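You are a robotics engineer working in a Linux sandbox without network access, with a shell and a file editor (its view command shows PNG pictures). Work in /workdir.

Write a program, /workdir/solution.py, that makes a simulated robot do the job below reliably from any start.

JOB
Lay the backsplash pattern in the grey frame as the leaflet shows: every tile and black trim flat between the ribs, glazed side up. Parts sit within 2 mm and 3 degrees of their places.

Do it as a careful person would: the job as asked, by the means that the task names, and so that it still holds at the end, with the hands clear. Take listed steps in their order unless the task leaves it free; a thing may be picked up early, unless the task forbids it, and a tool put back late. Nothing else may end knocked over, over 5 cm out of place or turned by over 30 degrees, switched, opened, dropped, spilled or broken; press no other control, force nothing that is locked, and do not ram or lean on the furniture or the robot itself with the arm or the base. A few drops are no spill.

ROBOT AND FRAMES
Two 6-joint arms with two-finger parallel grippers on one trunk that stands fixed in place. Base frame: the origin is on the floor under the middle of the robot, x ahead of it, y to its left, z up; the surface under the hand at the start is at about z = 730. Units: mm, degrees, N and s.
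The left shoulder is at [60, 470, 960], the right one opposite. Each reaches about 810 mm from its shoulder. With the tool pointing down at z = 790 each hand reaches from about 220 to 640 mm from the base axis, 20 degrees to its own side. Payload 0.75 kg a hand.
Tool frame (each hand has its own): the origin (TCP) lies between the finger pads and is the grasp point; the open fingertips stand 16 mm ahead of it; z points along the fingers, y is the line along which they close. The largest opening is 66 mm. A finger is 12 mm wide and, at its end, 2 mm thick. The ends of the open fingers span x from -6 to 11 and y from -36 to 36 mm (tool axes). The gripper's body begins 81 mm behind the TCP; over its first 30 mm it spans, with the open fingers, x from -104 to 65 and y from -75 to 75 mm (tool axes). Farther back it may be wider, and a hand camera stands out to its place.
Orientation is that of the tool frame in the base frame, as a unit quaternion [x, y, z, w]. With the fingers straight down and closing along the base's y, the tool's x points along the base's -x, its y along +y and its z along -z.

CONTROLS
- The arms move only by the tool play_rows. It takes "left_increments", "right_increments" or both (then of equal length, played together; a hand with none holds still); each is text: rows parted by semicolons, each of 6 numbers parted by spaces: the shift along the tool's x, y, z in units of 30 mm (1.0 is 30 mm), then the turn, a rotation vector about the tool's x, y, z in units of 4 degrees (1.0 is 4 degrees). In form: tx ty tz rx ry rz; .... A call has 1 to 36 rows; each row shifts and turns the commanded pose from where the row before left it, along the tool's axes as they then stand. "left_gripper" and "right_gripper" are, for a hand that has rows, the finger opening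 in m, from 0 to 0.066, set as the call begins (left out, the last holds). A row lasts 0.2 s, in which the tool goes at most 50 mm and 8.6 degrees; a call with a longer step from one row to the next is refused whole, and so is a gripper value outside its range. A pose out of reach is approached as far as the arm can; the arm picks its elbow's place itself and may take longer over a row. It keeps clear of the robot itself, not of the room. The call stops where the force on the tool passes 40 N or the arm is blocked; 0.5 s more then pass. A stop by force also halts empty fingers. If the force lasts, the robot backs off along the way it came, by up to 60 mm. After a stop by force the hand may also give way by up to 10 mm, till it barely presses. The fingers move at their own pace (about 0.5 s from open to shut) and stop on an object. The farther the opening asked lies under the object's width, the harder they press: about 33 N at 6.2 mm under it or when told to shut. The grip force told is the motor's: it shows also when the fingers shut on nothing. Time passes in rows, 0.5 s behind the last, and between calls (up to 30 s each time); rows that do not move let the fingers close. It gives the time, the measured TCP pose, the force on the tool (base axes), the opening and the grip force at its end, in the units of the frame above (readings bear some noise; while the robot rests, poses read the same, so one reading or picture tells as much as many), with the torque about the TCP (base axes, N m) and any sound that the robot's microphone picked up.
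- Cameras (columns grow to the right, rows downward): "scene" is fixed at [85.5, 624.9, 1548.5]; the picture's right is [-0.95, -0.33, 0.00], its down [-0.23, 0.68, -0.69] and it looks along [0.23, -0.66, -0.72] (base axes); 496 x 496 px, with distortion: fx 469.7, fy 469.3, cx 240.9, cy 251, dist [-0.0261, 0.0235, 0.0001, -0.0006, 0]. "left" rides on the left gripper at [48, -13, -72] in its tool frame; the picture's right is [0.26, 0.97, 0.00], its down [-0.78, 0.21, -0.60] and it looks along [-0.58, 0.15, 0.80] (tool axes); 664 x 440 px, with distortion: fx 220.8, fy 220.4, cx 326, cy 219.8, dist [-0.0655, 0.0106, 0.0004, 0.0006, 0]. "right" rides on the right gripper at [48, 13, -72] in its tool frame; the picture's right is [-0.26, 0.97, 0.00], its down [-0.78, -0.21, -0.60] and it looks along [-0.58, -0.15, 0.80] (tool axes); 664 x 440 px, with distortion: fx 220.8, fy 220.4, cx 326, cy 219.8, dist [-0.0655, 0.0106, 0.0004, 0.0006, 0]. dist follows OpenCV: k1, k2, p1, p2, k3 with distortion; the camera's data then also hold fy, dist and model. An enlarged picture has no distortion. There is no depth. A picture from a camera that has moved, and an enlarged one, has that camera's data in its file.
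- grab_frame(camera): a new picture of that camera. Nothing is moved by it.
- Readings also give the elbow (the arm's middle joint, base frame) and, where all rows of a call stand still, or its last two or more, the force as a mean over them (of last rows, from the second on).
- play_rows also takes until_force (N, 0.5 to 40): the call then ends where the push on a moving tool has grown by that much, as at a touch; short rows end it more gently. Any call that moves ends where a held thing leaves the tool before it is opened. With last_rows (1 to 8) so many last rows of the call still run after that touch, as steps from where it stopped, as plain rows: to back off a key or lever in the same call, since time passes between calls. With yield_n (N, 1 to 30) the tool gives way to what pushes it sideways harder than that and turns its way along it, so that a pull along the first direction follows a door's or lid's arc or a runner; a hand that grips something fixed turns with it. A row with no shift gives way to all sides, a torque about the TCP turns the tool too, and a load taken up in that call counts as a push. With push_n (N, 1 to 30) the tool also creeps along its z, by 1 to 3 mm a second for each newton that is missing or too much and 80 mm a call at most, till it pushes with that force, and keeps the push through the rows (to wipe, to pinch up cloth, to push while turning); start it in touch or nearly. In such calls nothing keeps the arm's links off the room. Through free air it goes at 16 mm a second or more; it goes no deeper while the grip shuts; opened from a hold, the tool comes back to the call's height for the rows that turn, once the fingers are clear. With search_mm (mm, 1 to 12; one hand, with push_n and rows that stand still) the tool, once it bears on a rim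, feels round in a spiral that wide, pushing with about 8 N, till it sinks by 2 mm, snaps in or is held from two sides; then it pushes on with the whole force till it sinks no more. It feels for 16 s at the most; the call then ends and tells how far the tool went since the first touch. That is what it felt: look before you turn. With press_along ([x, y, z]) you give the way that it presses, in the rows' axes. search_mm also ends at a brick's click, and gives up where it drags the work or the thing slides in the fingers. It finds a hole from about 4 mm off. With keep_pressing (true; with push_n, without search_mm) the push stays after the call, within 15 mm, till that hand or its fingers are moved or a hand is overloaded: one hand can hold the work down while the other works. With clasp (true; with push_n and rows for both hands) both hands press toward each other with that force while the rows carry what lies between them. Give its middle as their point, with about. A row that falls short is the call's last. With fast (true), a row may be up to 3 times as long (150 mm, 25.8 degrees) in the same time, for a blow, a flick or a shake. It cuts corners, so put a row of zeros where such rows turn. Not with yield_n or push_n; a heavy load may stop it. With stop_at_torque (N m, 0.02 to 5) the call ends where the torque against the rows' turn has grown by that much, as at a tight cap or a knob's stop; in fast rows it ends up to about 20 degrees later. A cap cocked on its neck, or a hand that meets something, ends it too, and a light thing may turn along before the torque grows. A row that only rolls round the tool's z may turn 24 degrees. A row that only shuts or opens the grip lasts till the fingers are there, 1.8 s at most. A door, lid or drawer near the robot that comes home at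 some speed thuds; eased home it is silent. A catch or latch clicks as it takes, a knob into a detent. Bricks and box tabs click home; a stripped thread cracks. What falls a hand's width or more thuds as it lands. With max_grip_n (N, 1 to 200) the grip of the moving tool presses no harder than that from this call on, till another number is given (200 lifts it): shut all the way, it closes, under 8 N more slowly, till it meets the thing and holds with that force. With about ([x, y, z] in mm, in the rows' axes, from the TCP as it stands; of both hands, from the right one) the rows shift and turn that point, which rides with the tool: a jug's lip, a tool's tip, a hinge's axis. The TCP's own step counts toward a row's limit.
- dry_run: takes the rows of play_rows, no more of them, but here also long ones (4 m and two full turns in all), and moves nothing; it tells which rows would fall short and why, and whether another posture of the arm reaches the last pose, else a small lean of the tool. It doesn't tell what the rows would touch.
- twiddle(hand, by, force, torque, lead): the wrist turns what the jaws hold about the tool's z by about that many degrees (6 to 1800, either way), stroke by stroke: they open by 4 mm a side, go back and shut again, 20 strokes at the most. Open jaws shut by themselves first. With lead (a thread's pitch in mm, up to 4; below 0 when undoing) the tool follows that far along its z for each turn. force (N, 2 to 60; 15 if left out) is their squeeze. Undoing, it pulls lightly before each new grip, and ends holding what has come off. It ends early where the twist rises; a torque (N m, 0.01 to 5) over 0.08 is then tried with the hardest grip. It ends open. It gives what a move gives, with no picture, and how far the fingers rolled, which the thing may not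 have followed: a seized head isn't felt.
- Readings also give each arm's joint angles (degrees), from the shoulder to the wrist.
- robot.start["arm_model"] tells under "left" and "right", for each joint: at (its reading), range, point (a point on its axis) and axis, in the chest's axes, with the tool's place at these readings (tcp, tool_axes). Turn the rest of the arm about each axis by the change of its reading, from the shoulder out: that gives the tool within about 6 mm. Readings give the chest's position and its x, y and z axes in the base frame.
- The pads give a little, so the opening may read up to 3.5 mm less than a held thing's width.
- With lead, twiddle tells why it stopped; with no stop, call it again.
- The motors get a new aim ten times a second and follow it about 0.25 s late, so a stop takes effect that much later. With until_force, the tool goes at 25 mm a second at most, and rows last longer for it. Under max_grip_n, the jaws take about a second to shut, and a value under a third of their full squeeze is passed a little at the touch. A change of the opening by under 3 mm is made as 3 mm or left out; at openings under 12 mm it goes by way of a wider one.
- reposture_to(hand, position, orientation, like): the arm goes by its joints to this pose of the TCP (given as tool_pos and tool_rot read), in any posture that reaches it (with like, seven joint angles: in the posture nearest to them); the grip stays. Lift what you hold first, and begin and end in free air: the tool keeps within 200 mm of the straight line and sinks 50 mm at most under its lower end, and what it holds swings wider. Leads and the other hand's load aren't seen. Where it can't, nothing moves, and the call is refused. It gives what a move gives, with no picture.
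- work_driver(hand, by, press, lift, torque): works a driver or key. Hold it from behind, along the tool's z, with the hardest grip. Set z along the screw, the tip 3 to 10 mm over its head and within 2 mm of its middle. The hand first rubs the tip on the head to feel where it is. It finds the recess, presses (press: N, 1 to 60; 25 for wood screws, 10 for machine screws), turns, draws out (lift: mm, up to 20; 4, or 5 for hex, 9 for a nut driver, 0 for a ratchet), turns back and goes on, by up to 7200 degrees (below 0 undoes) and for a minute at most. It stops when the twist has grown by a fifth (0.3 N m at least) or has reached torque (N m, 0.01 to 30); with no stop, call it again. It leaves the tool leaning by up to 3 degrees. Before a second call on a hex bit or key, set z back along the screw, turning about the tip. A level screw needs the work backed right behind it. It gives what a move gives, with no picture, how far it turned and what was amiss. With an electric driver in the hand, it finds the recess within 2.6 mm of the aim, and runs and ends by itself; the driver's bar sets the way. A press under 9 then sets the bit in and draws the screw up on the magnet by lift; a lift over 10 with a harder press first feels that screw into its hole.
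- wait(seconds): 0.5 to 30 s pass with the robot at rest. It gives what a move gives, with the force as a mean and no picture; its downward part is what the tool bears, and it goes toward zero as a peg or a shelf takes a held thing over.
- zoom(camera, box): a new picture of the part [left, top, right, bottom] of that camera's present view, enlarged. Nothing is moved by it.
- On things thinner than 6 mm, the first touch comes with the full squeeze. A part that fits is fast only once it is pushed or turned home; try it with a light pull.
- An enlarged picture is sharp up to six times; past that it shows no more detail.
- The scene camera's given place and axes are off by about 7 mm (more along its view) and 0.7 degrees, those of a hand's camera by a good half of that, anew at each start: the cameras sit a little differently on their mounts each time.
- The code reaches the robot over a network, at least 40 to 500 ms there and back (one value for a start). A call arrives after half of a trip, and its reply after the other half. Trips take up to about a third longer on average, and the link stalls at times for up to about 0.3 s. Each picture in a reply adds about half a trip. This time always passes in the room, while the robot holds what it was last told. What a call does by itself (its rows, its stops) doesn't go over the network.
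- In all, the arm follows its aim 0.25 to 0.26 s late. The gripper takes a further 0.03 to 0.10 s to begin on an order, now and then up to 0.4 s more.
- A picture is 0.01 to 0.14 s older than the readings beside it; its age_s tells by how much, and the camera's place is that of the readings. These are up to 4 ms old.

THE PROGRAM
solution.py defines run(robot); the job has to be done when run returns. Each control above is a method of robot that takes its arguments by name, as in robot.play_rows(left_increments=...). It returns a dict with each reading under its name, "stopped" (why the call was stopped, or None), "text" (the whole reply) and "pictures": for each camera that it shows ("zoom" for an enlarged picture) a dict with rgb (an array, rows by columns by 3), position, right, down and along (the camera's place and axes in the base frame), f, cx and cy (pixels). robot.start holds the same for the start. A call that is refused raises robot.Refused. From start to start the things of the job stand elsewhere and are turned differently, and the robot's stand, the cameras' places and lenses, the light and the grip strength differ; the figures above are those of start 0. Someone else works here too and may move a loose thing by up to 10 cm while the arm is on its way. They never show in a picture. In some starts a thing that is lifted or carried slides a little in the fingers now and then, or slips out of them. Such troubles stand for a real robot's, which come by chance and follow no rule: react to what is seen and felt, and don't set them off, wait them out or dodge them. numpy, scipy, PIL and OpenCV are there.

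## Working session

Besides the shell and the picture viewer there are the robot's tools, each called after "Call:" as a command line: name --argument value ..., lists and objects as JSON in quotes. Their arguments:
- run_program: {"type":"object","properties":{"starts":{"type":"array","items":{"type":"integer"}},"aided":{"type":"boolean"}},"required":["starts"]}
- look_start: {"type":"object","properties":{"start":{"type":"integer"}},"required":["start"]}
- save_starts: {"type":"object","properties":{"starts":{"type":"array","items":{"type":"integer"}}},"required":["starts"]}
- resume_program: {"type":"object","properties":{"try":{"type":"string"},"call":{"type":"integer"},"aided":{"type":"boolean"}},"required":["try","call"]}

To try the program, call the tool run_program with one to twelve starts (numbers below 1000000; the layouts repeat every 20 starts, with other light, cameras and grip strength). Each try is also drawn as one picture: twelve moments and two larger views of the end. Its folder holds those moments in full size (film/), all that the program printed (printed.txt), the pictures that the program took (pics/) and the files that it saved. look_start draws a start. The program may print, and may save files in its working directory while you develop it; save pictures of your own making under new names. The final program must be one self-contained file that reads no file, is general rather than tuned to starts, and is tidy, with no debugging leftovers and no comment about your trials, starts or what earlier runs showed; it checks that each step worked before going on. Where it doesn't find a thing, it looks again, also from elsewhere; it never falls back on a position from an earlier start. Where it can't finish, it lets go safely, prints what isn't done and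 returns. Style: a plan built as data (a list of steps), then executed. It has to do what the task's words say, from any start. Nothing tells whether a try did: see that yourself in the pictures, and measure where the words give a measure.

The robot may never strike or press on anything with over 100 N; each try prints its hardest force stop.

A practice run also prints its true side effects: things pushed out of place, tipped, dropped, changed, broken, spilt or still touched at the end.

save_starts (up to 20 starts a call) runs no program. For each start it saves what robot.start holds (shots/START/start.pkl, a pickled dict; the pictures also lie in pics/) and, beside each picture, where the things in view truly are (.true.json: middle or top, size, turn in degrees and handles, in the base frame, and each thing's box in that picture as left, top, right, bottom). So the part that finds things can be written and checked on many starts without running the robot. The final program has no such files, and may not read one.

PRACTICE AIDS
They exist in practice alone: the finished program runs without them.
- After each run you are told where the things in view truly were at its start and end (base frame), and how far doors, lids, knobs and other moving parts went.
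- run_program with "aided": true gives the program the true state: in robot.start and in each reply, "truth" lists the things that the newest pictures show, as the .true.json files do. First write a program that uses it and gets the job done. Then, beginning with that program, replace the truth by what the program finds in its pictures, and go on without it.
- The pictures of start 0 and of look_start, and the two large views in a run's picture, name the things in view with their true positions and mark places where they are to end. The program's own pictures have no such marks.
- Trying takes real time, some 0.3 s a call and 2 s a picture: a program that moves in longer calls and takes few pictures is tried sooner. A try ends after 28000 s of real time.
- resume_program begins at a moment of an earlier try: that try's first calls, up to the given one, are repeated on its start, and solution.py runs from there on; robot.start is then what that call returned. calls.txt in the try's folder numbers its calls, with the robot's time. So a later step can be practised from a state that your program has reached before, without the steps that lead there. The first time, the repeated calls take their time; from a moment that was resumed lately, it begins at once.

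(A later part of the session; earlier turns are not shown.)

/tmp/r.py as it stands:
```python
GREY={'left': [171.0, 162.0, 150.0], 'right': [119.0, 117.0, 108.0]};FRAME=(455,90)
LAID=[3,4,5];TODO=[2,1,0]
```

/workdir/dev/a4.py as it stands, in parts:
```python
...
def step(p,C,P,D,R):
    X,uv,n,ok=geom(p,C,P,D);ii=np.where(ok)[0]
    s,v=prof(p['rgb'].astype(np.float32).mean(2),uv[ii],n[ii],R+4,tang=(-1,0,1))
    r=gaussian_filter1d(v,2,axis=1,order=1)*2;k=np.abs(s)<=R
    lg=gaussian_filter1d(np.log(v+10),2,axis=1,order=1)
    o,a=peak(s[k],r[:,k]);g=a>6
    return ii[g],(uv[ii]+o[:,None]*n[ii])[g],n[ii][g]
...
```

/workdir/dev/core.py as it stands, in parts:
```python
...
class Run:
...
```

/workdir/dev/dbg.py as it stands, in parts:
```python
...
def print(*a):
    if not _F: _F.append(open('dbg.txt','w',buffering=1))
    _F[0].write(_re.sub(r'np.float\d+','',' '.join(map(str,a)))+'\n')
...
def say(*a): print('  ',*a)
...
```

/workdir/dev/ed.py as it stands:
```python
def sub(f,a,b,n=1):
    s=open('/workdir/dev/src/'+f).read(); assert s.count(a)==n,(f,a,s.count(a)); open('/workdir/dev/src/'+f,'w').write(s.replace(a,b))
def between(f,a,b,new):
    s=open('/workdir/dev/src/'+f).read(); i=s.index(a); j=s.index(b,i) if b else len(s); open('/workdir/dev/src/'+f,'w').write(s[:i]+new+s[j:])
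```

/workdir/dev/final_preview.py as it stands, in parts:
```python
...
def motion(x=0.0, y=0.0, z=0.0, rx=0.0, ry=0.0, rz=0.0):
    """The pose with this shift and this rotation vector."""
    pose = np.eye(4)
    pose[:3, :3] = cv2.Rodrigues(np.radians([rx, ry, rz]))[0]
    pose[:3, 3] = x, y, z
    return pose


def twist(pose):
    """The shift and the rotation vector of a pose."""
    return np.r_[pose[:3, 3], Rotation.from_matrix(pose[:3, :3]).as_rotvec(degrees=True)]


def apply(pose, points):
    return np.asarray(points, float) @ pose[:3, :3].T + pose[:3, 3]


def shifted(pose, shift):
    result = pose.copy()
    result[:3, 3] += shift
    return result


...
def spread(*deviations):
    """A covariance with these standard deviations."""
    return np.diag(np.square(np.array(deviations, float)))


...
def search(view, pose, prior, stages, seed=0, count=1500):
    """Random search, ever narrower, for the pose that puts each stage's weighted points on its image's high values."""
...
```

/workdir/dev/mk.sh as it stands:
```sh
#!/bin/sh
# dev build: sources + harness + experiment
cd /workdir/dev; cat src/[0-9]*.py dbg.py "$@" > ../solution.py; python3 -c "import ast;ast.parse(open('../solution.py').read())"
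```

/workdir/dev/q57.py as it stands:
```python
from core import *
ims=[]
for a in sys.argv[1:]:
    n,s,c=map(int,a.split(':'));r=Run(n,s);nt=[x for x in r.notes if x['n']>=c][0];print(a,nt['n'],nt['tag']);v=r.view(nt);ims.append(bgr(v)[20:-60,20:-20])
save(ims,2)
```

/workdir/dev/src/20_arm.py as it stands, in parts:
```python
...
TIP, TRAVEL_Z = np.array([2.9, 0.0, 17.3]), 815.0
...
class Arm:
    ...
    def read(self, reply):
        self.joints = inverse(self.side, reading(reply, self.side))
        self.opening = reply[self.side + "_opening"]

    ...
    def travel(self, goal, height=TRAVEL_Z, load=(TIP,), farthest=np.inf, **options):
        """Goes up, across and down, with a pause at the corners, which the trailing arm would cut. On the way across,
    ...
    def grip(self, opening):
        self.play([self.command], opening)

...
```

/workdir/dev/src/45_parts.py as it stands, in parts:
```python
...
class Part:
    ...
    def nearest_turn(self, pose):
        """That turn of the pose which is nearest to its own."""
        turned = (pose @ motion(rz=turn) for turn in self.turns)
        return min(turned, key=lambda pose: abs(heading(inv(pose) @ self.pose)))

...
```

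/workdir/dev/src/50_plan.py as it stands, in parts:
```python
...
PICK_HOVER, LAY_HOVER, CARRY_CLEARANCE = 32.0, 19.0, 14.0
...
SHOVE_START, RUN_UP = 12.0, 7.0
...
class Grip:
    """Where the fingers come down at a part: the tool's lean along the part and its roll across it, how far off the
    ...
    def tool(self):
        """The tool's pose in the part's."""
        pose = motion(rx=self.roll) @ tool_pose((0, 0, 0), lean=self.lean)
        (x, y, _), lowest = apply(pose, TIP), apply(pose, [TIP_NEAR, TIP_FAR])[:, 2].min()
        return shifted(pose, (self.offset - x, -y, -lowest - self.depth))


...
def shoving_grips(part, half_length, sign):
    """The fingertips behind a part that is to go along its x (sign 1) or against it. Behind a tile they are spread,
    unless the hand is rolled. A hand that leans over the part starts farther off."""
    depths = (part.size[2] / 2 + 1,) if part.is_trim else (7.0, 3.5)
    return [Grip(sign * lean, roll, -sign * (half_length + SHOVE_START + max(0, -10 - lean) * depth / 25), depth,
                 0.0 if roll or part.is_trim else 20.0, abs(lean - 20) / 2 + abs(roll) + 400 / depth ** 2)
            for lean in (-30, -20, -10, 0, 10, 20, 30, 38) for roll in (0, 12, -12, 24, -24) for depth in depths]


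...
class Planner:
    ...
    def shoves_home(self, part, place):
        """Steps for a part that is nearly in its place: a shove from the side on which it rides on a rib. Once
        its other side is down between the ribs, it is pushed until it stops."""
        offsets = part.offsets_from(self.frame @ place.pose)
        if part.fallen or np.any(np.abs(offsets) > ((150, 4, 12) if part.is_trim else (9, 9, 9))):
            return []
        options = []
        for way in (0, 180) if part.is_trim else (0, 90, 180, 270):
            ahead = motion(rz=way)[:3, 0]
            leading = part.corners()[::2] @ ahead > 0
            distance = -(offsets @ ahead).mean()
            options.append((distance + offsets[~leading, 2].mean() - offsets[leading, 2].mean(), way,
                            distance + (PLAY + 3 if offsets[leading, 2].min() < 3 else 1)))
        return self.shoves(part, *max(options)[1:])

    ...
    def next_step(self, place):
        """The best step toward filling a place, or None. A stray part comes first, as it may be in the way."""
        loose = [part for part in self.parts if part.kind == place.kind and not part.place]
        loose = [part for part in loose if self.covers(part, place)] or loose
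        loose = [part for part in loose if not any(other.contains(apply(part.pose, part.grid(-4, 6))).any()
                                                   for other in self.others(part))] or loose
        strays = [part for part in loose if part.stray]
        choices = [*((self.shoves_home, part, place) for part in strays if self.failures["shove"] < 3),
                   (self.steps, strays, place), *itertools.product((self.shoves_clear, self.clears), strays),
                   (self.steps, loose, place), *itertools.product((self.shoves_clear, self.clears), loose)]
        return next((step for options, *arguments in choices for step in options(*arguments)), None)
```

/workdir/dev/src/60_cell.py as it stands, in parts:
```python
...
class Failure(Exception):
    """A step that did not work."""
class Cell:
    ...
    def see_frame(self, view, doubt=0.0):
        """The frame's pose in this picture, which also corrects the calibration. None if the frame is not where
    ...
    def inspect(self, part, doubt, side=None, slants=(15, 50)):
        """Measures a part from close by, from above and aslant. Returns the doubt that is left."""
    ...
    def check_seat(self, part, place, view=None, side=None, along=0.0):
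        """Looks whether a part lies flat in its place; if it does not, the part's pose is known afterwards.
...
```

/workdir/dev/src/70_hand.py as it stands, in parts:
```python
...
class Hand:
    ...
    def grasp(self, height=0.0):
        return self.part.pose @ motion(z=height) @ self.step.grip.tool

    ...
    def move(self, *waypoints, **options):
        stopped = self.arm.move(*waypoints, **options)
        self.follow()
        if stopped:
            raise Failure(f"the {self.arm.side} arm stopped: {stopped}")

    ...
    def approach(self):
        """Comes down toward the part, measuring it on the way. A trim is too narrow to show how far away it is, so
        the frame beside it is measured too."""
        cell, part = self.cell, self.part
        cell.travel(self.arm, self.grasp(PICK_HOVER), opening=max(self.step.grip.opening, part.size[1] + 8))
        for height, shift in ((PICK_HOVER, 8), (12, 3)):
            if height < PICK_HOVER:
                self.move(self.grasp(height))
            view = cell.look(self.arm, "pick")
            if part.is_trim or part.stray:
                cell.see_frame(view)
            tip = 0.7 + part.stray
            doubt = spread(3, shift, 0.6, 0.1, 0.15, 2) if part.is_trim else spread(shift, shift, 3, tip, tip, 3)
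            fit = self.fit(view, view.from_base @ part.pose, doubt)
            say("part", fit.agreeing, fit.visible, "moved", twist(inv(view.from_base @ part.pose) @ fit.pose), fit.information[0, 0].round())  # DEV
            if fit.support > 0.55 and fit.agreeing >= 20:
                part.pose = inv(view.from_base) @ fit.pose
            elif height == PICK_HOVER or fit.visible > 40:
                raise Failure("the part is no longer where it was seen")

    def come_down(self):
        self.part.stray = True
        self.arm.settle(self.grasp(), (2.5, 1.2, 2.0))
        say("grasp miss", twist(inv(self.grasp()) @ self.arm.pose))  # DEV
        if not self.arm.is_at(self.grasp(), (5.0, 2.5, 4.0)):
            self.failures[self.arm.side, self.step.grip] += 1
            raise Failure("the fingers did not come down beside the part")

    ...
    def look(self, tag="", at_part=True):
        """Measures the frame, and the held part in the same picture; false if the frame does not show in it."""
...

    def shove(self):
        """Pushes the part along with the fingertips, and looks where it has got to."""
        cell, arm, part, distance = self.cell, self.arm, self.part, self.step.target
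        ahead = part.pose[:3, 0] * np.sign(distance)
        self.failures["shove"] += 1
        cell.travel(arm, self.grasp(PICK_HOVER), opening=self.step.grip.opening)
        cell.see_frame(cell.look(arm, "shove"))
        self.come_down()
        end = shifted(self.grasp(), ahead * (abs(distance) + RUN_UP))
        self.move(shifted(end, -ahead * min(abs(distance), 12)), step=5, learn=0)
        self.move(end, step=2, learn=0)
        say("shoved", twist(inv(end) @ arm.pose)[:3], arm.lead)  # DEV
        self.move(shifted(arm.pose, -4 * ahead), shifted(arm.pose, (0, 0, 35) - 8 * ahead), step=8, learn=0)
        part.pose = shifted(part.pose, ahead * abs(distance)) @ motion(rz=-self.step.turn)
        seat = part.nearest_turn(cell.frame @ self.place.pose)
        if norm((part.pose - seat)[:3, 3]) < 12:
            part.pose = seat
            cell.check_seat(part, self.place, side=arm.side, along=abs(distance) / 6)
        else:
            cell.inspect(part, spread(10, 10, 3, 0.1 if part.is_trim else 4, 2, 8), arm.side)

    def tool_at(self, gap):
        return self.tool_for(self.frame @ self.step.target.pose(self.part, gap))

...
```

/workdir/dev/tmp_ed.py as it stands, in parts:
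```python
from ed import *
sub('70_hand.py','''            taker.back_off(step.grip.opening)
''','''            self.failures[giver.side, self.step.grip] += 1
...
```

```bash
cd /workdir/dev; cat > q129.py <<'E'
import glob,re,collections,sys
for f in sorted(glob.glob('/workdir/runs/03[6-9]*/dbg.txt')+glob.glob('/workdir/runs/0[4-9]*/dbg.txt')):
    T=open(f).read();L=T.split('\n');idx=[i for i,l in enumerate(L) if 'STEP' in l]+[len(L)]
    fr=re.findall(r'frame \[(\d+)\.0, (-?\d+)\.0\]',T)
    if not fr or int(fr[-1][0])<int(sys.argv[1]): continue
    out=[]
    for a,b in zip(idx,idx[1:]):
        if 'STEP '+sys.argv[2] not in L[a]: continue
        m=re.search(r'trim (\w+) (\w+) (\S+) call (\d+) ?(.*)',L[a]);seg=L[a+1:b]
        seat=[re.search(r'\] \[(.*?)\]',l)[1].split() for l in seg if 'SEAT' in l and 'trim' in l]
        ga=[re.search(r'\[(.*?)\]',l)[1].split() for l in seg if 'gap across' in l]
        out.append(f"{m[1]} {m[2][0]} {m[3]} {re.sub(r'array|[()]','',m[5])[:26] if m[1]=='lay' else ''}"+(f" n{len(ga)} g{ga[-1][1]},{ga[-1][2]}" if ga else '')+(f" -> y{seat[0][1]} z{seat[0][2]}" if seat else ''))
    if out: print(f.split('/')[3],fr[-1],' | '.join(out[:4]))
E
python3 q129.py 520 'far trim'
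```

```text
036_start2013 ('555', '40') lay l 8/0/-30/6.5 [ 1, -1], 22, -90, 111.649 n1 g-0.86,-0.73 -> y-0.71 z4.24 | shove l -20/-24/171.5/11.0  -> y-0.79 z0.1
037_start2024 ('554', '89') lay l 0/0/-30/6.5 [ 1, -1], 22, -90, 111.649 | lay l 0/0/-30/6.5 [ 1, -1], 22, -90, 111.649 n1 g-0.85,0.68 -> y-2.43 z4.39 | shove l -20/-12/171.5/11.0  -> y-0.83 z0.22
038_start2027 ('555', '90') lay l 0/0/-30/6.5 [ 1, -1], 22, -90, 111.649 n6 g-1.07,4.49 -> y-1.67 z4.6 | shove l -20/-24/171.5/11.0  -> y-0.28 z0.06
038_start2044 ('554', '91') lay l 0/0/-30/6.5 [ 1, -1], 22, -90, 111.649 n6 g-0.97,7.71 -> y-1.35 z4.44 | shove l -20/-12/171.5/11.0  -> y-0.52 z0.
039_start2037 ('554', '40') lay l 8/0/-30/6.5 [ 1, -1], 22, -90, 111.649 n6 g0.89,7.16 -> y-1.47 z4.78 | shove l -20/-24/171.5/11.0  -> y-0.56 z0.15
039_start2053 ('555', '40') lay l 8/0/-30/6.5 [ 1, -1], 22, -90, 111.649 n4 g-0.93,1.44 -> y-2.77 z4.4 | shove l -20/-24/171.5/11.0  -> y-0.8 z2.53 | shove l 20/24/-171.5/11.0  -> y-0.8 z2.57 | shove l 20/24/-171.5/11.0  -> y-0.69 z-0.01
039_start2067 ('554', '90') lay l 0/0/-30/6.5 [ 1, -1], 22, -90, 111.649 n4 g-0.25,0.69 -> y-1.54 z4.79 | shove l -20/-12/171.5/11.0  -> y-0.56 z0.18
042_start2073 ('554', '39') lay l 8/0/-30/6.5 [ 1, -1], 22, -90, 111.649 | stand_up l 0/15/-25/6.0  | lay r 31/0/-30/6.5 [1, 1], 22, 90, 111.649999 n6 g3.67,4.17 -> y2.65 z4.21 | shove r -30/24/171.5/11.0  -> y1.68 z0.74
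042_start2077 ('555', '40') lay l 8/0/-30/6.5 [ 1, -1], 22, -90, 111.649 | lay l 8/0/-30/6.5 [ 1, -1], 22, -90, 111.649 n1 g0.06,1.56 -> y-1.59 z4.47 | shove l -20/-24/171.5/11.0  -> y-0.37 z0.23
048_start2027 ('555', '90') lay l 0/0/-30/6.5 [ 1, -1], 22, -90, 111.649 n6 g-1.71,4.27 -> y-1.81 z4.62 | shove l -20/-24/171.5/11.0  -> y-0.55 z0.09
048_start2034 ('529', '60') lay l 0/0/-30/6.5 [ 1, -1], 22, -90, 111.649 n6 g-2.53,4.56 -> y-2.81 z4.63 | lay l 38/0/-30/6.5 [-1, -1], 22, -90, 18.0 | lay l 38/0/-30/6.5 [-1, -1], 22, -90, 18.0 | lay l 38/0/-30/6.5 [-1, -1], 22, -90, 18.0
048_start2097 ('555', '40') lay l 8/0/-30/6.5 [ 1, -1], 22, -90, 111.649 n6 g-0.53,4.15 -> y-2.58 z4.6 | put_down l 27/20/0/6.5  | lay r 27/0/-30/6.5 [1, 1], 22, 90, 111.649999 n6 g0.86,5.58 -> y0.6 z4.5 | shove r -30/24/171.5/11.0  -> y2.32 z3.03
048_start2113 ('555', '40') lay l 8/0/-30/6.5 [ 1, -1], 22, -90, 111.649 n2 g-0.58,1.84 -> y-2.4 z4.35 | shove l -20/-24/171.5/11.0  -> y-2.53 z2.7 | shove l 20/24/-171.5/11.0  -> y-2.37 z2.56 | shove l 20/24/-171.5/11.0  -> y-2.33 z2.44
048_start2117 ('553', '40') lay l 8/0/-30/6.5 [ 1, -1], 22, -90, 111.649 n6 g0.64,6.3 -> y-1.72 z4.98 | shove l -20/-24/171.5/11.0  -> y-0.53 z0.36
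```

```bash
cd /workdir/dev; for r in 036_start2013 037_start2024 038_start2027 038_start2044 039_start2037 039_start2053 039_start2067 042_start2073 042_start2077 048_start2027 048_start2097 048_start2113 048_start2117; do echo $r; awk '/STEP far trim/{f=1} /STEP left trim/{f=0} f' ../runs/$r/dbg.txt | grep "shoved\|SEAT far\|STEP far trim shove" | cut -c1-130 | sed 's/np.float64//g'; done; python3 q57.py 48:2113:674 48:2113:677 48:2113:698 48:2113:701
```

```text
036_start2013
   SEAT far trim [113.09   1.41   7.47] [-113.03   -0.71    4.24    0.01    1.16   -0.25] [0.79 0.46 0.34 0.17 0.19 0.24] 
   STEP far trim shove left -20/-24/171.5/11.0 call 741 -117.27592400627057
   shoved [-1.79 -3.15 -2.6 ] [-0.5  -0.11 -1.09  0.15  0.01 -0.2 ]
   SEAT far trim [1.2  2.33 0.77] [-1.12 -0.79  0.1   0.01 -0.24 -0.55] [1.04 0.45 0.33 0.17 0.23 0.35] 
037_start2024
   SEAT far trim [113.74   3.19   7.75] [-113.66   -2.43    4.39    0.      1.21    0.27] [0.73 0.48 0.34 0.17 0.17 0.23] 
   STEP far trim shove left -20/-12/171.5/11.0 call 701 -117.91461665118513
   shoved [-4.09 -1.92 -0.3 ] [-0.49 -0.36 -0.95 -0.14  0.17 -0.04]
   SEAT far trim [0.52 1.14 0.33] [ 0.51 -0.83  0.22  0.01 -0.04  0.11] [0.94 0.47 0.34 0.17 0.2  0.31] 
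038_start2027
   SEAT far trim [110.6    1.76   8.24] [-110.55   -1.67    4.6     0.      1.31    0.03] [0.71 0.46 0.34 0.17 0.17 0.21] 
   STEP far trim shove left -20/-24/171.5/11.0 call 672 -114.79952642370023
   shoved [-5.17 -1.27  0.44] [-0.39 -0.4  -1.04 -0.46  0.2   0.87]
   SEAT far trim [0.25 0.62 0.63] [-0.24 -0.28  0.06  0.01 -0.2  -0.12] [0.93 0.46 0.34 0.17 0.21 0.3 ] 
038_start2044
   SEAT far trim [110.33   2.13   7.72] [-110.26   -1.35    4.44   -0.      1.18   -0.28] [0.71 0.47 0.34 0.17 0.17 0.22] 
   STEP far trim shove left -20/-12/171.5/11.0 call 666 -114.51418458409321
   shoved [-4.97 -1.96 -1.43] [-0.42 -0.07 -1.74 -0.16  0.82 -0.07]
   SEAT far trim [0.05 0.61 0.41] [ 0.05 -0.52  0.    0.01 -0.15 -0.03] [0.93 0.46 0.34 0.17 0.21 0.31] 
039_start2037
   SEAT far trim [112.55   1.85   8.9 ] [-112.48   -1.47    4.78    0.01    1.48    0.14] [0.82 0.47 0.34 0.17 0.19 0.25] 
   STEP far trim shove left -20/-24/171.5/11.0 call 672 -116.72637346895351
   shoved [-4.87 -3.81 -0.5 ] [-0.47 -0.7  -0.84  0.12 -0.04 -0.29]
   SEAT far trim [0.15 0.63 0.17] [-0.14 -0.56  0.15  0.01  0.01  0.03] [1.37 0.46 0.34 0.17 0.31 0.45] 
039_start2053
   SEAT far trim [115.12   3.86   7.64] [-115.04   -2.77    4.4     0.02    1.16    0.39] [0.78 0.46 0.34 0.17 0.18 0.24] 
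   STEP far trim shove left -20/-24/171.5/11.0 call 673 -119.28709690090025
   shoved [-6.6  -4.31 -3.14] [-0.62 -0.45 -0.75 -0.38 -0.18 -0.02]
   SEAT far trim [3.13 1.18 4.53] [-3.1  -0.8   2.53  0.01  0.72 -0.14] [1.03 0.46 0.33 0.17 0.23 0.35] 
   STEP far trim shove left 20/24/-171.5/11.0 call 693 7.350951064604004
   shoved [ 6.19  2.63 -1.81] [-0.62 -0.47 -0.85  0.26  0.17 -0.64]
   SEAT far trim [2.76 1.   4.66] [-2.73 -0.8   2.57  0.02  0.75 -0.07] [1.01 0.46 0.33 0.17 0.23 0.34] 
   STEP far trim shove left 20/24/-171.5/11.0 call 707 6.983694905387267
   shoved [4.46 0.25 0.38] [-0.35 -0.54 -0.85 -0.01  0.09 -0.43]
   SEAT far trim [1.34 1.23 0.61] [-1.32 -0.69 -0.01  0.01 -0.22 -0.19] [1.   0.45 0.33 0.17 0.22 0.33] 
039_start2067
   SEAT far trim [114.32   1.77   8.53] [-114.26   -1.54    4.79    0.      1.34   -0.08] [0.7  0.46 0.34 0.17 0.17 0.22] 
   STEP far trim shove left -20/-12/171.5/11.0 call 590 -118.51114011539784
   shoved [-3.38 -4.81 -2.33] [-0.48 -1.   -0.04  0.09 -0.47  0.06]
   SEAT far trim [0.6  1.67 0.68] [-0.54 -0.56  0.18  0.01 -0.18 -0.4 ] [0.85 0.46 0.33 0.17 0.2  0.28] 
042_start2073
   SEAT far trim [107.86   3.58   7.45] [-107.78    2.65    4.21   -0.01    1.16   -0.33] [1.01 0.49 0.35 0.17 0.23 0.36] 
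   STEP far trim shove right -30/24/171.5/11.0 call 739 -112.0326095325479
   shoved [-5.48  1.16 -0.36] [ 0.34 -0.24 -1.92 -0.08  1.05  0.06]
   SEAT far trim [2.78 5.2  2.52] [ 2.58  1.68  0.74 -0.01  0.64 -1.26] [1.47 0.83 0.51 0.17 0.36 0.61] 
   SEAT far trim [1.   1.83 0.61] [ 0.94  0.67  0.29 -0.02  0.11 -0.41] [0.91 0.46 0.33 0.17 0.21 0.32] 
042_start2077
   SEAT far trim [112.53   2.36   8.37] [-112.45   -1.59    4.47    0.01    1.4     0.28] [0.76 0.47 0.34 0.17 0.18 0.24] 
   STEP far trim shove left -20/-24/171.5/11.0 call 821 -116.6964929699833
   shoved [-5.21 -1.86 -0.5 ] [-0.53 -0.17 -1.59  0.27  0.51 -0.38]
   SEAT far trim [1.22 1.2  0.9 ] [-1.18 -0.37  0.23  0.01 -0.24 -0.3 ] [1.37 0.46 0.34 0.17 0.31 0.49] 
048_start2027
   SEAT far trim [110.12   2.11   8.31] [-110.07   -1.81    4.62   -0.      1.33    0.11] [0.71 0.47 0.35 0.17 0.17 0.21] 
   STEP far trim shove left -20/-24/171.5/11.0 call 616 -114.31761869787786
   shoved [-7.27  4.22  2.63] [-0.13 -0.34 -0.74 -1.07 -0.59  1.19]
   SEAT far trim [0.17 0.76 0.42] [-0.16 -0.55  0.09  0.01 -0.12  0.08] [0.87 0.46 0.33 0.17 0.2  0.28] 
048_start2097
   SEAT far trim [111.65   4.31   8.58] [-111.51   -2.58    4.6     0.01    1.43    0.62] [0.76 0.46 0.34 0.17 0.18 0.24] 
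   SEAT far trim [106.1    1.02   8.89] [-106.02    0.6     4.5    -0.01    1.58    0.15] [0.86 0.46 0.34 0.17 0.21 0.27] 
   STEP far trim shove right -30/24/171.5/11.0 call 726 -110.27221152268353
   shoved [-1.56 11.7  -6.74] [ 0.39  0.16 -2.31 -0.59  0.78  0.77]
   SEAT far trim [36.36  4.55  4.27] [-36.25   2.32   3.03  -0.     0.45   0.8 ] [2.06 0.46 0.34 0.17 0.43 0.71] 
   STEP far trim shove right 20/-24/-171.5/11.0 call 753 38.90051714204313
   shoved [ 6.39 -2.63 -0.46] [ 0.18  0.37 -3.32 -0.36  1.35  0.13]
   SEAT far trim [2.45 1.75 5.17] [-2.4   1.29  2.56 -0.01  0.94 -0.17] [1.98 0.56 0.38 0.17 0.41 0.7 ] 
   STEP far trim shove right -38/24/171.5/11.0 call 772 -6.6532150544565525
   shoved [-3.42  2.62 -1.99] [ 0.05 -0.06 -2.3  -0.82  0.22  0.81]
   SEAT far trim [0.11 2.09 0.46] [-0.08  1.49  0.12 -0.    0.12 -0.22] [1.82 0.55 0.38 0.17 0.38 0.64] 
048_start2113
   SEAT far trim [110.35   3.29   7.62] [-110.27   -2.4     4.35    0.01    1.18    0.32] [0.77 0.47 0.35 0.17 0.19 0.24] 
   STEP far trim shove left -20/-24/171.5/11.0 call 666 -114.52475910519502
   shoved [-8.38  2.24  0.64] [-0.76 -0.01 -1.67  0.13  0.15 -0.44]
   SEAT far trim [3.05 2.65 5.09] [-3.03 -2.53  2.7   0.01  0.86 -0.04] [1.03 0.46 0.34 0.17 0.24 0.35] 
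   STEP far trim shove left 20/24/-171.5/11.0 call 678 7.279098898395887
   shoved [ 6.62 -0.91  0.3 ] [-0.59  0.08 -1.65 -0.03 -0.17 -0.59]
   SEAT far trim [3.11 2.83 4.83] [-3.08 -2.37  2.56  0.02  0.82 -0.17] [1.04 0.46 0.34 0.17 0.24 0.35] 
   STEP far trim shove left 20/24/-171.5/11.0 call 690 7.3266909920943135
   shoved [6.48 2.41 0.71] [-0.67  0.04 -1.69  0.08  0.35 -0.41]
   SEAT far trim [3.52 3.11 4.49] [-3.47 -2.33  2.44  0.01  0.74 -0.28] [1.05 0.46 0.34 0.17 0.24 0.35] 
048_start2117
   SEAT far trim [112.97   3.1    9.73] [-112.84   -1.72    4.98    0.01    1.71    0.49] [0.77 0.47 0.34 0.17 0.18 0.24] 
   STEP far trim shove left -20/-24/171.5/11.0 call 631 -117.08648682825378
   shoved [-5.21  0.27  1.47] [-0.23 -0.18 -1.24 -0.38  0.44  0.28]
   SEAT far trim [2.42 2.6  1.62] [-2.31 -0.53  0.36  0.   -0.45 -0.74] [1.34 0.46 0.33 0.17 0.29 0.46] 
48:2113:674 676 at
48:2113:677 678 at
48:2113:698 702 at
48:2113:701 702 at
```

View /workdir/v/a.png

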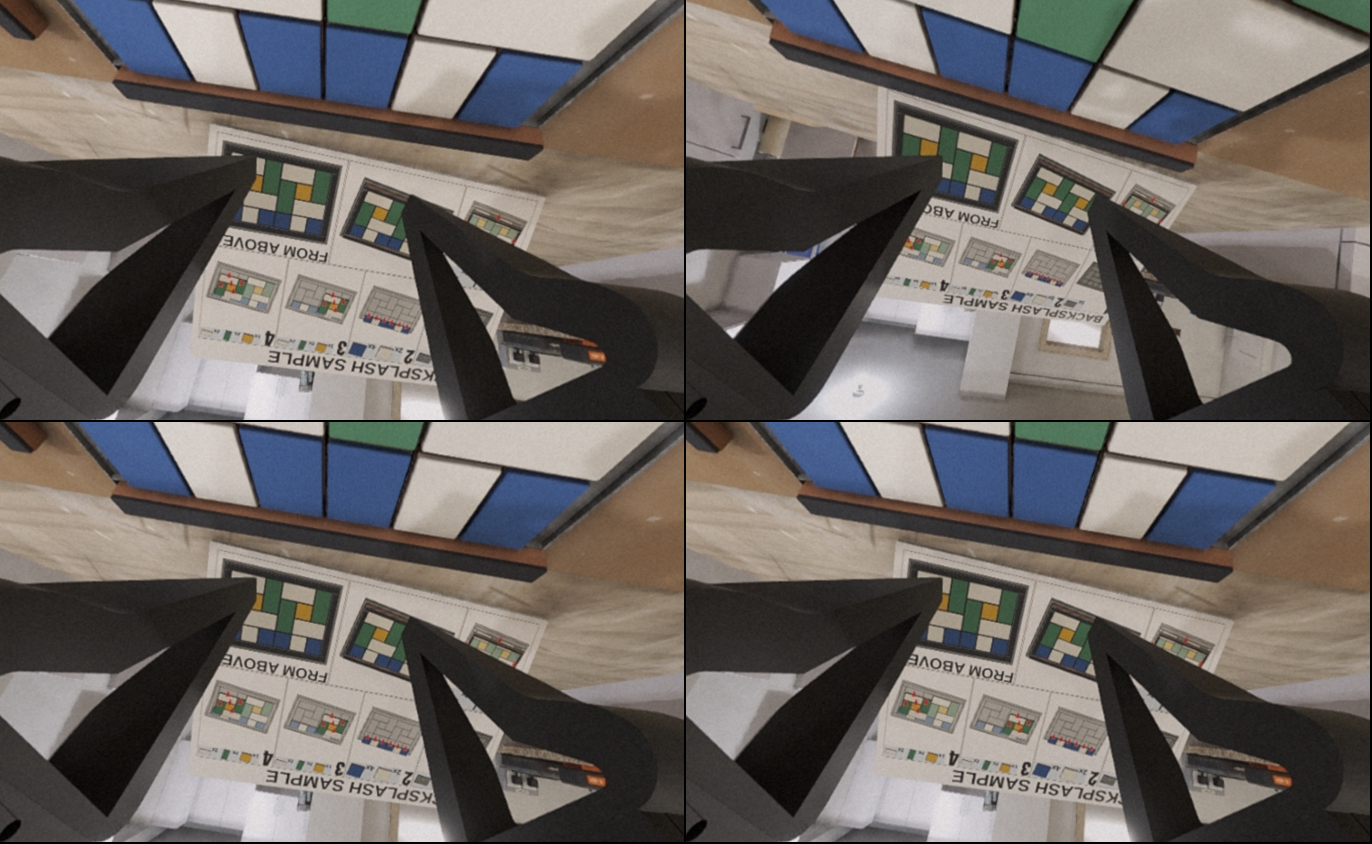

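```bash
cd /workdir/dev; cat > q130.py <<'E'
from core import *
import re,collections
D=collections.defaultdict(list)
for f in sorted(glob.glob('/workdir/runs/03[6-9]*/dbg.txt')+glob.glob('/workdir/runs/0[4-9]*/dbg.txt')):
    if int(f.split('/')[3][:3])<int(sys.argv[1]): continue
    T=open(f).read();L=T.split('\n');idx=[i for i,l in enumerate(L) if 'STEP' in l]+[len(L)]
    for a,b in zip(idx,idx[1:]):
        m=re.search(r'STEP (.*) shove (\w+) (\S+)/(\S+)/(\S+)/(\S+) call (\d+) (\S+)',L[a])
        if not m: continue
        seg=L[a+1:b];sh=[l for l in seg if 'shoved' in l];seat=[l for l in seg if 'SEAT '+m[1] in l]
        if not sh or not seat: continue
        miss=np.array(re.search(r'\[(.*?)\]',sh[0])[1].split(),float);g=Grip(float(m[3]),float(m[4]),0,5,0,0);d=float(m[8])
        miss=g.tool[:3,:3]@miss*(np.sign(d),1,1)
        tw=np.array(re.search(r'\] \[(.*?)\]',seat[0])[1].split(),float);again=b<len(L) and m[1] in L[b] or any('Could not' in l for l in seg)
        D[(m[1] if 'trim' in m[1] else 'tile',abs(d)>50)].append([*miss,tw[0],tw[1],again,abs(float(m[4]))])
for k in sorted(D):
    A=np.array(D[k]);print(k,len(A),'again',int(A[:,5].sum()),'along pct',np.percentile(A[:,0],[0,10,50,90,100]),'lat',np.percentile(A[:,1],[0,10,50,90,100]),'z',np.percentile(A[:,2],[0,10,50,90,100]));print('      again:',A[A[:,5]>0][:,:3].round(1).tolist()[:10])
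E
python3 q130.py 36; cat src/10_geom.py | sed -n 1,72p
```

```text
('far trim', False) 17 again 4 along pct [-6.44 -6.14 -4.06 -3.33 -3.  ] lat [-3.7  -3.33  0.71  2.64  3.37] z [-2.7  -2.04 -0.27  0.99  1.63]
      again: [[-6.4, 2.6, 0.7], [-6.2, -3.1, -0.5], [-6.1, 0.2, -2.7], [-5.8, 3.4, -1.7]]
('far trim', True) 52 again 3 along pct [-7.66 -5.05 -4.05 -3.09 -2.24] lat [-4.49 -2.93  0.63  2.92  8.63] z [-6.25 -2.38 -0.16  1.99  9.38]
      again: [[-7.3, -3.7, 2.4], [-4.7, 8.6, 9.4], [-7.7, 0.6, -4.1]]
('left trim', False) 53 again 0 along pct [-5.06 -4.69 -3.77 -2.89  0.36] lat [-7.32 -4.37 -2.64 -0.59  0.3 ] z [-4.02 -2.17 -0.86  1.76  4.  ]
      again: []
('left trim', True) 4 again 0 along pct [-5.47 -5.18 -3.98 -3.06 -2.89] lat [-1.97 -1.88 -1.31 -0.62 -0.47] z [-1.06 -1.05 -0.97 -0.57 -0.44]
      again: []
('near trim', False) 33 again 0 along pct [-5.07 -5.02 -4.26 -3.05  1.84] lat [-5.74 -3.99  2.2   4.39  5.34] z [-3.22 -1.75 -0.44  2.15  3.07]
      again: []
('near trim', True) 20 again 0 along pct [-5.3  -4.96 -3.86 -3.4  -3.09] lat [-5.18 -3.89 -1.35  3.14  3.98] z [-2.75 -2.38 -0.76  1.36  1.87]
      again: []
('right trim', False) 36 again 0 along pct [-4.41 -4.18 -3.77 -3.32 -0.06] lat [-1.17  0.52  2.25  4.72  8.56] z [-3.24 -2.02 -0.73  0.06  2.72]
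      again: []
('right trim', True) 19 again 0 along pct [-6.2  -5.08 -3.57 -3.08 -2.97] lat [-0.82  0.17  2.43  3.76  5.42] z [-3.75 -3.17 -1.25  0.53  0.85]
      again: []
('tile', False) 27 again 9 along pct [-5.02 -4.18 -2.65 -0.47  0.86] lat [-4.43 -2.38  0.44  3.57  5.3 ] z [-3.88 -3.45 -1.02  1.99  4.64]
      again: [[-3.3, 0.7, 3.0], [-2.7, 0.4, 2.5], [-3.6, 0.1, 4.6], [-0.7, -1.9, 0.6], [-2.0, 1.1, -2.4], [-1.9, 0.4, -1.0], [-2.0, 2.3, 0.7], [-0.7, 1.7, 1.1], [-2.3, 0.9, -2.5]]
('tile', True) 1 again 0 along pct [-3.66 -3.66 -3.66 -3.66 -3.66] lat [-2.19 -2.19 -2.19 -2.19 -2.19] z [-0.16 -0.16 -0.16 -0.16 -0.16]
      again: []

# ---------------------------------------------------------------- geometry

def motion(x=0.0, y=0.0, z=0.0, rx=0.0, ry=0.0, rz=0.0):
    """The pose with this shift and this rotation vector."""
    pose = np.eye(4)
    pose[:3, :3] = cv2.Rodrigues(np.radians([rx, ry, rz]))[0]
    pose[:3, 3] = x, y, z
    return pose


def twist(pose):
    """The shift and the rotation vector of a pose."""
    return np.r_[pose[:3, 3], Rotation.from_matrix(pose[:3, :3]).as_rotvec(degrees=True)]


def apply(pose, points):
    return np.asarray(points, float) @ pose[:3, :3].T + pose[:3, 3]


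def shifted(pose, shift):
    result = pose.copy()
    result[:3, 3] += shift
    return result


def raised(pose, height):
    return shifted(pose, (0, 0, height))


def wrap(angle, period=360):
    return (angle + period / 2) % period - period / 2


def heading(pose):
    return np.degrees(np.arctan2(pose[1, 0], pose[0, 0]))


def tilt(pose):
    return np.degrees(np.arccos(min(1.0, abs(pose[2, 2]))))


def first(items):
    return items[0]


def spread(*deviations):
    """A covariance with these standard deviations."""
    return np.diag(np.square(np.array(deviations, float)))


def box_corners(xs, ys, zs):
    return np.array(list(itertools.product(xs, ys, zs)), float)


def sample_lines(lines, step, margin, fewest=2):
    """Evenly spaced points on line segments, and the segments' directions there."""
    points, directions = [], []
    for start, end in np.array(lines, float):
        length = norm(end - start)
        along = (end - start) / length
        for distance in np.linspace(margin, length - margin, max(fewest, int((length - 2 * margin) / step) + 1)):
            points.append(start + along * distance)
            directions.append(along)
    return np.array(points), np.array(directions)


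def rectangle(length, width, z=0.0):
    """The sides of a centred rectangle, anticlockwise from above."""
    corners = [(sx * length / 2, sy * width / 2, z) for sx, sy in ((1, -1), (1, 1), (-1, 1), (-1, -1))]
    return list(zip(corners, corners[1:] + corners[:1]))
```

```bash
cd /workdir/dev; python3 - <<'E'
from ed import *
between('70_hand.py','    def shove(self):','    def tool_at(self, gap):','''    def push(self, start, shift):
        """Pushes along a line and draws back. The load bends the soft joints, so each stretch aims off by what the one
        before it missed, and at the end the hand pushes on if it is still well short."""
        arm, length, urge = self.arm, norm(shift), np.zeros(3)
        ahead = shift / length
        for left in (*np.arange(min(12, length), length + 1, 35)[::-1], 0, 0, 0):
            goal = shifted(start, shift - left * ahead)
            self.move(shifted(goal, urge), step=5 if left else 2, learn=0)
            miss = apply(goal, TIP) - apply(arm.pose, TIP)
            short = miss @ ahead
            say("pushed", round(left), round(short, 1), miss - short * ahead, arm.lead)  # DEV
            if left:
                urge = np.clip(urge + 0.7 * (miss - short * ahead), -4, 4)
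            elif short > 4.5:
                urge += min(short - 3, 3.5) * ahead
            else:
                break
        say("shoved", twist(inv(goal) @ arm.pose)[:3], arm.lead)  # DEV
        self.move(shifted(arm.pose, -4 * ahead), shifted(arm.pose, (0, 0, 35) - 8 * ahead), step=8, learn=0)

    def shove(self):
        """Pushes the part along with the fingertips, and looks where it has got to. If it is bound for its place, it
        is also steered onto the line of that place."""
        cell, arm, part, distance, turn = self.cell, self.arm, self.part, self.step.target, motion(rz=self.step.turn)
        goal = part.pose @ motion(distance)
        seat = replace(part, pose=goal @ inv(turn)).nearest_turn(cell.frame @ self.place.pose)
        homeward = norm((goal - seat)[:3, 3]) < 12
        aside = homeward * apply(inv(goal) @ seat @ turn, (self.step.grip.offset, 0, 0))[1]
        self.failures["shove"] += 1
        cell.travel(arm, self.grasp(PICK_HOVER), opening=self.step.grip.opening)
        cell.see_frame(cell.look(arm, "shove"))
        self.come_down()
        say("aside", aside)  # DEV
        self.push(shifted(self.grasp(), np.sign(distance) * RUN_UP * goal[:3, 0]), goal[:3, :2] @ (distance, aside))
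        if homeward:
            part.pose = seat
            cell.check_seat(part, self.place, side=arm.side, along=abs(distance) / 6)
        else:
            part.pose = goal @ inv(turn)
            cell.inspect(part, spread(10, 10, 3, 0.1 if part.is_trim else 4, 2, 8), arm.side)

''')
sub('70_hand.py','''                raise Failure("the part is no longer where it was seen")''','''                self.failures[self.arm.side, self.step.grip] += part.stray
                raise Failure("the part is no longer where it was seen")''')
sub('50_plan.py','if part.is_trim else (7.0, 3.5)','if part.is_trim else (7.0, 4.6, 3.5)')
sub('50_plan.py','''        if part.fallen or np.any(np.abs(offsets) > ((150, 4, 12) if part.is_trim else (9, 9, 9))):
            return []''','''        if (part.fallen or np.any(np.abs(offsets) > ((150, 6, 12) if part.is_trim else (9, 9, 9)))
                or part.is_trim and np.abs(offsets[:, 1]).min() > 4):
            return []''')
sub('50_plan.py','''        choices = [*((self.shoves_home, part, place) for part in strays if self.failures["shove"] < 3),
                   (self.steps, strays, place), *itertools.product((self.shoves_clear, self.clears), strays),
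                   (self.steps, loose, place), *itertools.product((self.shoves_clear, self.clears), loose)]''','''        shoves = [(self.shoves_home, part, place) for part in strays]
        choices = [*(shoves if self.failures["shove"] < 3 else ()), (self.steps, strays, place), *shoves,
                   *itertools.product((self.shoves_clear, self.clears), strays),
                   (self.steps, loose, place), *itertools.product((self.shoves_clear, self.clears), loose)]''')
E
cat rn.sh; cat e40.py; cat e31.py
```

```text
#!/bin/sh
# ./rn.sh FOLDER CALL LOST COUNT : go on from the picture taken at that call
cd /workdir/dev; echo "FOLDER='$1';CALL=$2;LOST=$3;COUNT=[0]*$4" > /tmp/r.py; ./mk.sh /tmp/r.py e32.py
def main(robot):
    import pickle
    start=dict(robot.start)
    if 'left_tool_pos' not in start: start=dict(robot.wait(seconds=0.5))
    start['pictures']={h:robot.grab_frame(camera=h)['pictures'][h] for h in SIDES};robot.start=start
    cell=Cell(robot)
    for h,arm in cell.arms.items():
        arm.travel(parking(h));arm.reposture(parking(h));v=cell.look(arm)
        arm.mount_error=twist(camera_mount(h)@max([locate_fingers(v,l) for l in (85,125)],key=lambda f:f.support).pose)
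        arm.grey=np.array(GREY[h],float)
    cell.calibration.frame_state[:2]=FRAME;cell.calibration.doubt_all(8);cell.board=cell.frame
    for pl in PLACES[:LAID]: cell.parts.append(Part(pl.colour,pl.shape,cell.frame@pl.pose,0,True,pl,pl.pose))
    for v in CALIBRATION_VIEWS: print(cell.calibrate_by(*v))
    cell.survey()
    for place in PLACES[LAID:LAID+COUNT]: fill(cell,place)
    for arm in cell.arms.values(): arm.travel(parking(arm.side))
def stand_up(self):
    arm,part,(upright,roll)=self.arm,self.part,self.step.target;pose=tipped(upright,part.fallen,roll)
    self.pick();self.carry(raised(self.tool_for(pose),LAY_HOVER));self.look('rest')
    print('goal tip',apply(self.tool_for(pose),TIP),'upright',twist(upright))
    arm.settle(raised(self.tool_for(pose),6),(3.0,2.0,1.5),tries=2);where(arm,'6')
    for h in (-1.5,-4,-6,-8):
        self.arm.move(raised(self.tool_for(pose),h),learn=0,step=3);where(arm,h)
    self.cell.look(arm,'down');scene_zoom(arm.robot,upright[:3,3],40)
    arm.grip(part.size[1]+4);where(arm,'open');self.cell.look(arm,'open');scene_zoom(arm.robot,upright[:3,3],40)
    self.in_tool,away=None,-part.fallen*upright[:3,1];p0=arm.pose
    for out,up in ((5,0),(10,1),(20,6),(40,25)):
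        self.move(shifted(p0,away*out+(0,0,up)),step=2.5,learn=0);where(arm,out);self.cell.look(arm,'out');scene_zoom(arm.robot,upright[:3,3],40)
    part.pose,part.fallen=upright,0
    self.cell.inspect(part,spread(6,6,1,0.1,0.1,3),arm.side,slants=(0,))
    raise StopIteration
Hand.stand_up=stand_up
def main(robot):
    cell=restore_note(robot,'023_start3',809)
    step=Planner(cell.arms,cell.frame,cell.parts,Counter()).next_step(PLACES[18]);print(step.action,step.arm.side,step.grip)
    Hand(cell,step,PLACES[18],Counter()).work()
```

```bash
cd /workdir/dev; python3 - <<'E'
from ed import *
sub('50_plan.py','''(self.steps, strays, place), *shoves,
                   *itertools.product((self.shoves_clear, self.clears), strays),
                   (self.steps, loose, place), *itertools.product((self.shoves_clear, self.clears), loose)]''','''
                   (self.steps, strays, place), *itertools.product((self.shoves_clear, self.clears), strays),
                   (self.steps, loose, place), *itertools.product((self.shoves_clear, self.clears), loose), *shoves]''')
sub('50_plan.py','else ()), \n','else ()),\n')
E
tail -n 14 src/50_plan.py; cat e32.py; python3 - <<'E'
from core import *
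for st,lo,hi in((2113,655,670),(2034,690,704),(2104,482,494),(2097,660,672)):
    R=Run(48,st);print(st,[(x['n'],x['tag']) for x in R.notes if lo<=x['n']<=hi])
E
```

```text
        return cheapest(steps)

    def next_step(self, place):
        """The best step toward filling a place, or None. A stray part comes first, as it may be in the way."""
        loose = [part for part in self.parts if part.kind == place.kind and not part.place]
        loose = [part for part in loose if self.covers(part, place)] or loose
        loose = [part for part in loose if not any(other.contains(apply(part.pose, part.grid(-4, 6))).any()
                                                   for other in self.others(part))] or loose
        strays = [part for part in loose if part.stray]
        shoves = [(self.shoves_home, part, place) for part in strays]
        choices = [*(shoves if self.failures["shove"] < 3 else ()),
                   (self.steps, strays, place), *itertools.product((self.shoves_clear, self.clears), strays),
                   (self.steps, loose, place), *itertools.product((self.shoves_clear, self.clears), loose), *shoves]
        return next((step for options, *arguments in choices for step in options(*arguments)), None)
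def main(robot):
    cell=restore_note(robot,FOLDER,CALL)
    if LOST: cell.look_for(*[p for p in cell.parts if p.stray and not p.place])
    for place in PLACES:
        if not any(p.place==place for p in cell.parts):
            fill(cell,place);COUNT.pop()
            if not COUNT: break
    for arm in cell.arms.values(): arm.travel(parking(arm.side))
2113 [(657, 'landed'), (664, 'at'), (666, 'at'), (668, 'shove')]
2034 [(690, 'landed'), (698, 'at'), (700, 'at'), (702, 'pick')]
2104 [(483, 'seated'), (486, 'laid'), (488, 'at'), (490, 'at'), (492, 'shove')]
2097 [(667, 'at'), (669, 'at'), (671, 'pick')]
```

```bash
cd /workdir/dev; ./rn.sh 048_start2113 666 0 1; sed -n '655,670p' ../runs/048_start2113/calls.txt | cut -c1-120
```

```text
655 968.2 s play_rows
656 969.8 s play_rows
657 970.0 s grab_frame
658 972.3 s play_rows
659 974.8 s play_rows
660 975.7 s play_rows
661 976.9 s play_rows
662 978.4 s play_rows
663 983.4 s play_rows
664 983.6 s grab_frame
665 987.0 s play_rows
666 987.2 s grab_frame
667 994.0 s play_rows
668 994.2 s grab_frame
669 996.6 s play_rows
670 997.8 s play_rows
```

Call:
resume_program --try "048_start2113" --call 666 --aided true

```text
start 2113: the program ran to its end; ended at 1037 s after 26 calls; force stops 0; side effects: none; picture: runs/049_start2113/film.png
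truly, at the start (base frame, mm): setting frame middle [555.0, 40.0, 750.0], turned -90.0 degrees; long tile middle [505.0, 279.0, 748.0], turned 3.0 degrees; long tile middle [505.0, 445.0, 748.0], turned -2.0 degrees; long tile middle [623.0, 362.0, 748.0], turned 0.0 degrees; long tile middle [387.0, 279.0, 748.0], turned 2.0 degrees; square tile middle [545.0, -285.0, 748.0], turned -93.0 degrees; long tile middle [505.0, 362.0, 748.0], turned 3.0 degrees; long tile middle [623.0, 279.0, 748.0], turned -2.0 degrees; long tile middle [387.0, 362.0, 748.0], turned 0.0 degrees; long tile middle [605.0, 452.0, 748.0], turned -71.0 degrees; square tile middle [464.0, -378.0, 748.0], turned -155.0 degrees; square tile middle [385.0, -285.0, 748.0], turned -87.0 degrees; square tile middle [545.0, -365.0, 748.0], turned -92.0 degrees; square tile middle [625.0, -285.0, 748.0], turned -90.0 degrees; square tile middle [385.0, -365.0, 748.0], turned -88.0 degrees; square tile middle [614.0, -383.0, 748.0], turned -72.0 degrees
truly, at the end (base frame, mm): setting frame middle [555.0, 40.0, 750.0], turned -90.0 degrees; long tile middle [579.0, 136.0, 760.0], turned -90.0 degrees; long tile middle [555.0, 64.0, 760.0], turned 0.0 degrees; long tile middle [555.0, -80.0, 760.0], turned 180.0 degrees; long tile middle [579.0, -8.0, 760.0], turned -90.0 degrees; square tile middle [531.0, -32.0, 760.0], turned -90.0 degrees; long tile middle [483.0, 88.0, 760.0], turned -90.0 degrees; long tile middle [507.0, 16.0, 760.0], turned 0.0 degrees; long tile middle [507.0, 160.0, 760.0], turned 0.0 degrees; long tile middle [483.0, -56.0, 760.0], turned -90.0 degrees; square tile middle [531.0, 112.0, 760.0], turned 0.0 degrees; square tile middle [627.0, 16.0, 760.0], turned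 0.0 degrees; square tile middle [626.0, 112.0, 760.0], turned 0.0 degrees; square tile middle [627.0, -80.0, 760.0], turned -90.0 degrees; square tile middle [627.0, 64.0, 760.0], turned 0.0 degrees; square tile middle [627.0, -32.0, 760.0], turned -90.0 degrees
calls 692 s 49
```

```bash
cd /workdir/dev; cat ../runs/049_start2113/dbg.txt | cut -c1-200; ./rn.sh 048_start2034 700 0 1
```

```text
   STEP far trim shove left -20/-24/171.5/11.0 call 666 -114.53946219110935
   frame left 0 0 moved [-0.  0.  0.  0. -0.  0.]
   grasp miss [ 0.15  0.21 -0.67 -0.11 -0.07 -0.17]
   aside -2.7489387771024605
   pushed 82 4.4 [-0.33 -0.04  1.23] [-0.5  -0.42 -0.91 -0.2  -0.03  0.1 ]
   pushed 47 6.0 [ 0.08  0.   -0.12] [-0.64 -0.16 -1.33  0.01  0.35 -0.11]
   pushed 12 3.8 [ 0.18 -0.02  1.26] [-0.53 -0.58 -0.67  0.17 -0.28  0.02]
   pushed 0 4.4 [-0.76 -0.02 -0.09] [-0.53 -0.51 -0.74 -0.09 -0.05  0.18]
   shoved [-4.15 -0.68 -1.34] [-0.53 -0.51 -0.74 -0.09 -0.05  0.18]
   frame left 316 316 moved [ 1.42 -0.49  0.81 -0.11  0.11  0.34]
   locate long trim [((3.0), 234, 234, 0)] [ 1.65  1.54  0.16 -0.    0.58 -0.76]
   frame left 311 311 moved [ 0.62 -0.46  0.62 -0.09  0.17  0.28]
   locate long trim [((2.91), 234, 234, 0)] [-1.6  -0.17 -0.26 -0.01 -0.52  0.36]
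   SEAT far trim [0.1  2.54 0.26] [ 0.05  1.42  0.07 -0.01  0.07 -0.4 ] [1.01 0.46 0.34 0.17 0.23 0.34] 
calls 692 real s 49 robot s 1036.8
```

Call:
resume_program --try "048_start2034" --call 700 --aided true

```text
start 2034: the program ran to its end; ended at 1005 s after 22 calls; force stops 0; side effects: none; picture: runs/050_start2034/film.png
truly, at the start (base frame, mm): setting frame middle [505.0, 40.0, 750.0], turned -90.0 degrees; long tile middle [455.0, 279.0, 748.0], turned 3.0 degrees; long tile middle [455.0, 445.0, 748.0], turned -2.0 degrees; long tile middle [573.0, 362.0, 748.0], turned 0.0 degrees; long tile middle [337.0, 279.0, 748.0], turned 2.0 degrees; square tile middle [495.0, -285.0, 748.0], turned -93.0 degrees; long tile middle [455.0, 362.0, 748.0], turned 3.0 degrees; long tile middle [573.0, 279.0, 748.0], turned -2.0 degrees; long tile middle [337.0, 362.0, 748.0], turned 0.0 degrees; long tile middle [573.0, 445.0, 748.0], turned 2.0 degrees; square tile middle [415.0, -365.0, 748.0], turned -93.0 degrees; square tile middle [335.0, -285.0, 748.0], turned -87.0 degrees; square tile middle [495.0, -365.0, 748.0], turned -92.0 degrees; square tile middle [575.0, -285.0, 748.0], turned -90.0 degrees; square tile middle [331.0, -378.0, 748.0], turned -144.0 degrees; square tile middle [575.0, -365.0, 748.0], turned -93.0 degrees
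truly, at the end (base frame, mm): setting frame middle [529.0, 60.0, 750.0], turned -89.0 degrees; long tile middle [482.0, 35.0, 760.0], turned 1.0 degrees; long tile middle [480.0, 179.0, 760.0], turned 1.0 degrees; long tile middle [458.0, -37.0, 760.0], turned -89.0 degrees; square tile middle [507.0, -12.0, 760.0], turned -89.0 degrees; long tile middle [554.0, 12.0, 760.0], turned -89.0 degrees; long tile middle [529.0, 83.0, 760.0], turned 1.0 degrees; long tile middle [530.0, -60.0, 760.0], turned -179.0 degrees; long tile middle [552.0, 156.0, 760.0], turned -89.0 degrees; square tile middle [505.0, 132.0, 760.0], turned 1.0 degrees; square tile middle [601.0, 85.0, 760.0], turned 1.0 degrees; square tile middle [600.0, 133.0, 760.0], turned 1.0 degrees; square tile middle [603.0, -60.0, 760.0], turned -90.0 degrees; square tile middle [599.0, 181.0, 760.0], turned 1.0 degrees; square tile middle [602.0, -11.0, 760.0], turned -89.0 degrees; square tile middle [601.0, 36.0, 760.0], turned 1.0 degrees
calls 722 s 49
```

```bash
cd /workdir/dev; cat ../runs/050_start2034/dbg.txt | cut -c1-200; ./rn.sh 048_start2104 490 0 1
```

```text
   STEP far trim shove left 20/12/-171.5/11.0 call 700 112.7101087150084
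   frame left 0 0 moved [0. 0. 0. 0. 0. 0.]
   grasp miss [-0.03 -0.75 -0.25  0.13 -0.13  0.08]
   aside 3.438200203762806
   pushed 82 3.9 [0.87 0.   1.79] [-0.4  -0.3  -1.11 -0.17  0.31 -0.08]
   pushed 47 5.3 [-1.64 -0.1   0.71] [-0.57 -0.45 -0.87 -0.15  0.33 -0.14]
   pushed 12 4.9 [-0.47 -0.07  1.97] [-0.54 -0.89 -0.26 -0.23 -0.25  0.23]
   pushed 0 4.3 [-0.03  0.01 -0.57] [-0.52 -0.74 -0.36 -0.07 -0.24  0.06]
   shoved [ 3.77  0.13 -2.  ] [-0.52 -0.74 -0.36 -0.07 -0.24  0.06]
   frame left 367 367 moved [ 0.4   0.27  0.17  0.07 -0.14 -0.08]
   locate long trim [((3.0), 233, 234, 0)] [ 0.64 -0.67  0.65  0.    0.06  0.19]
   frame left 375 375 moved [ 0.17  0.43 -0.11  0.08 -0.12 -0.04]
   locate long trim [((2.79), 198, 234, 0)] [-0.41  0.14 -0.49  0.   -0.16 -0.21]
   SEAT far trim [0.17 0.65 0.47] [ 0.16 -0.61  0.18  0.   -0.1  -0.02] [0.82 0.46 0.33 0.17 0.19 0.28] 
calls 722 real s 49 robot s 1005.2
```

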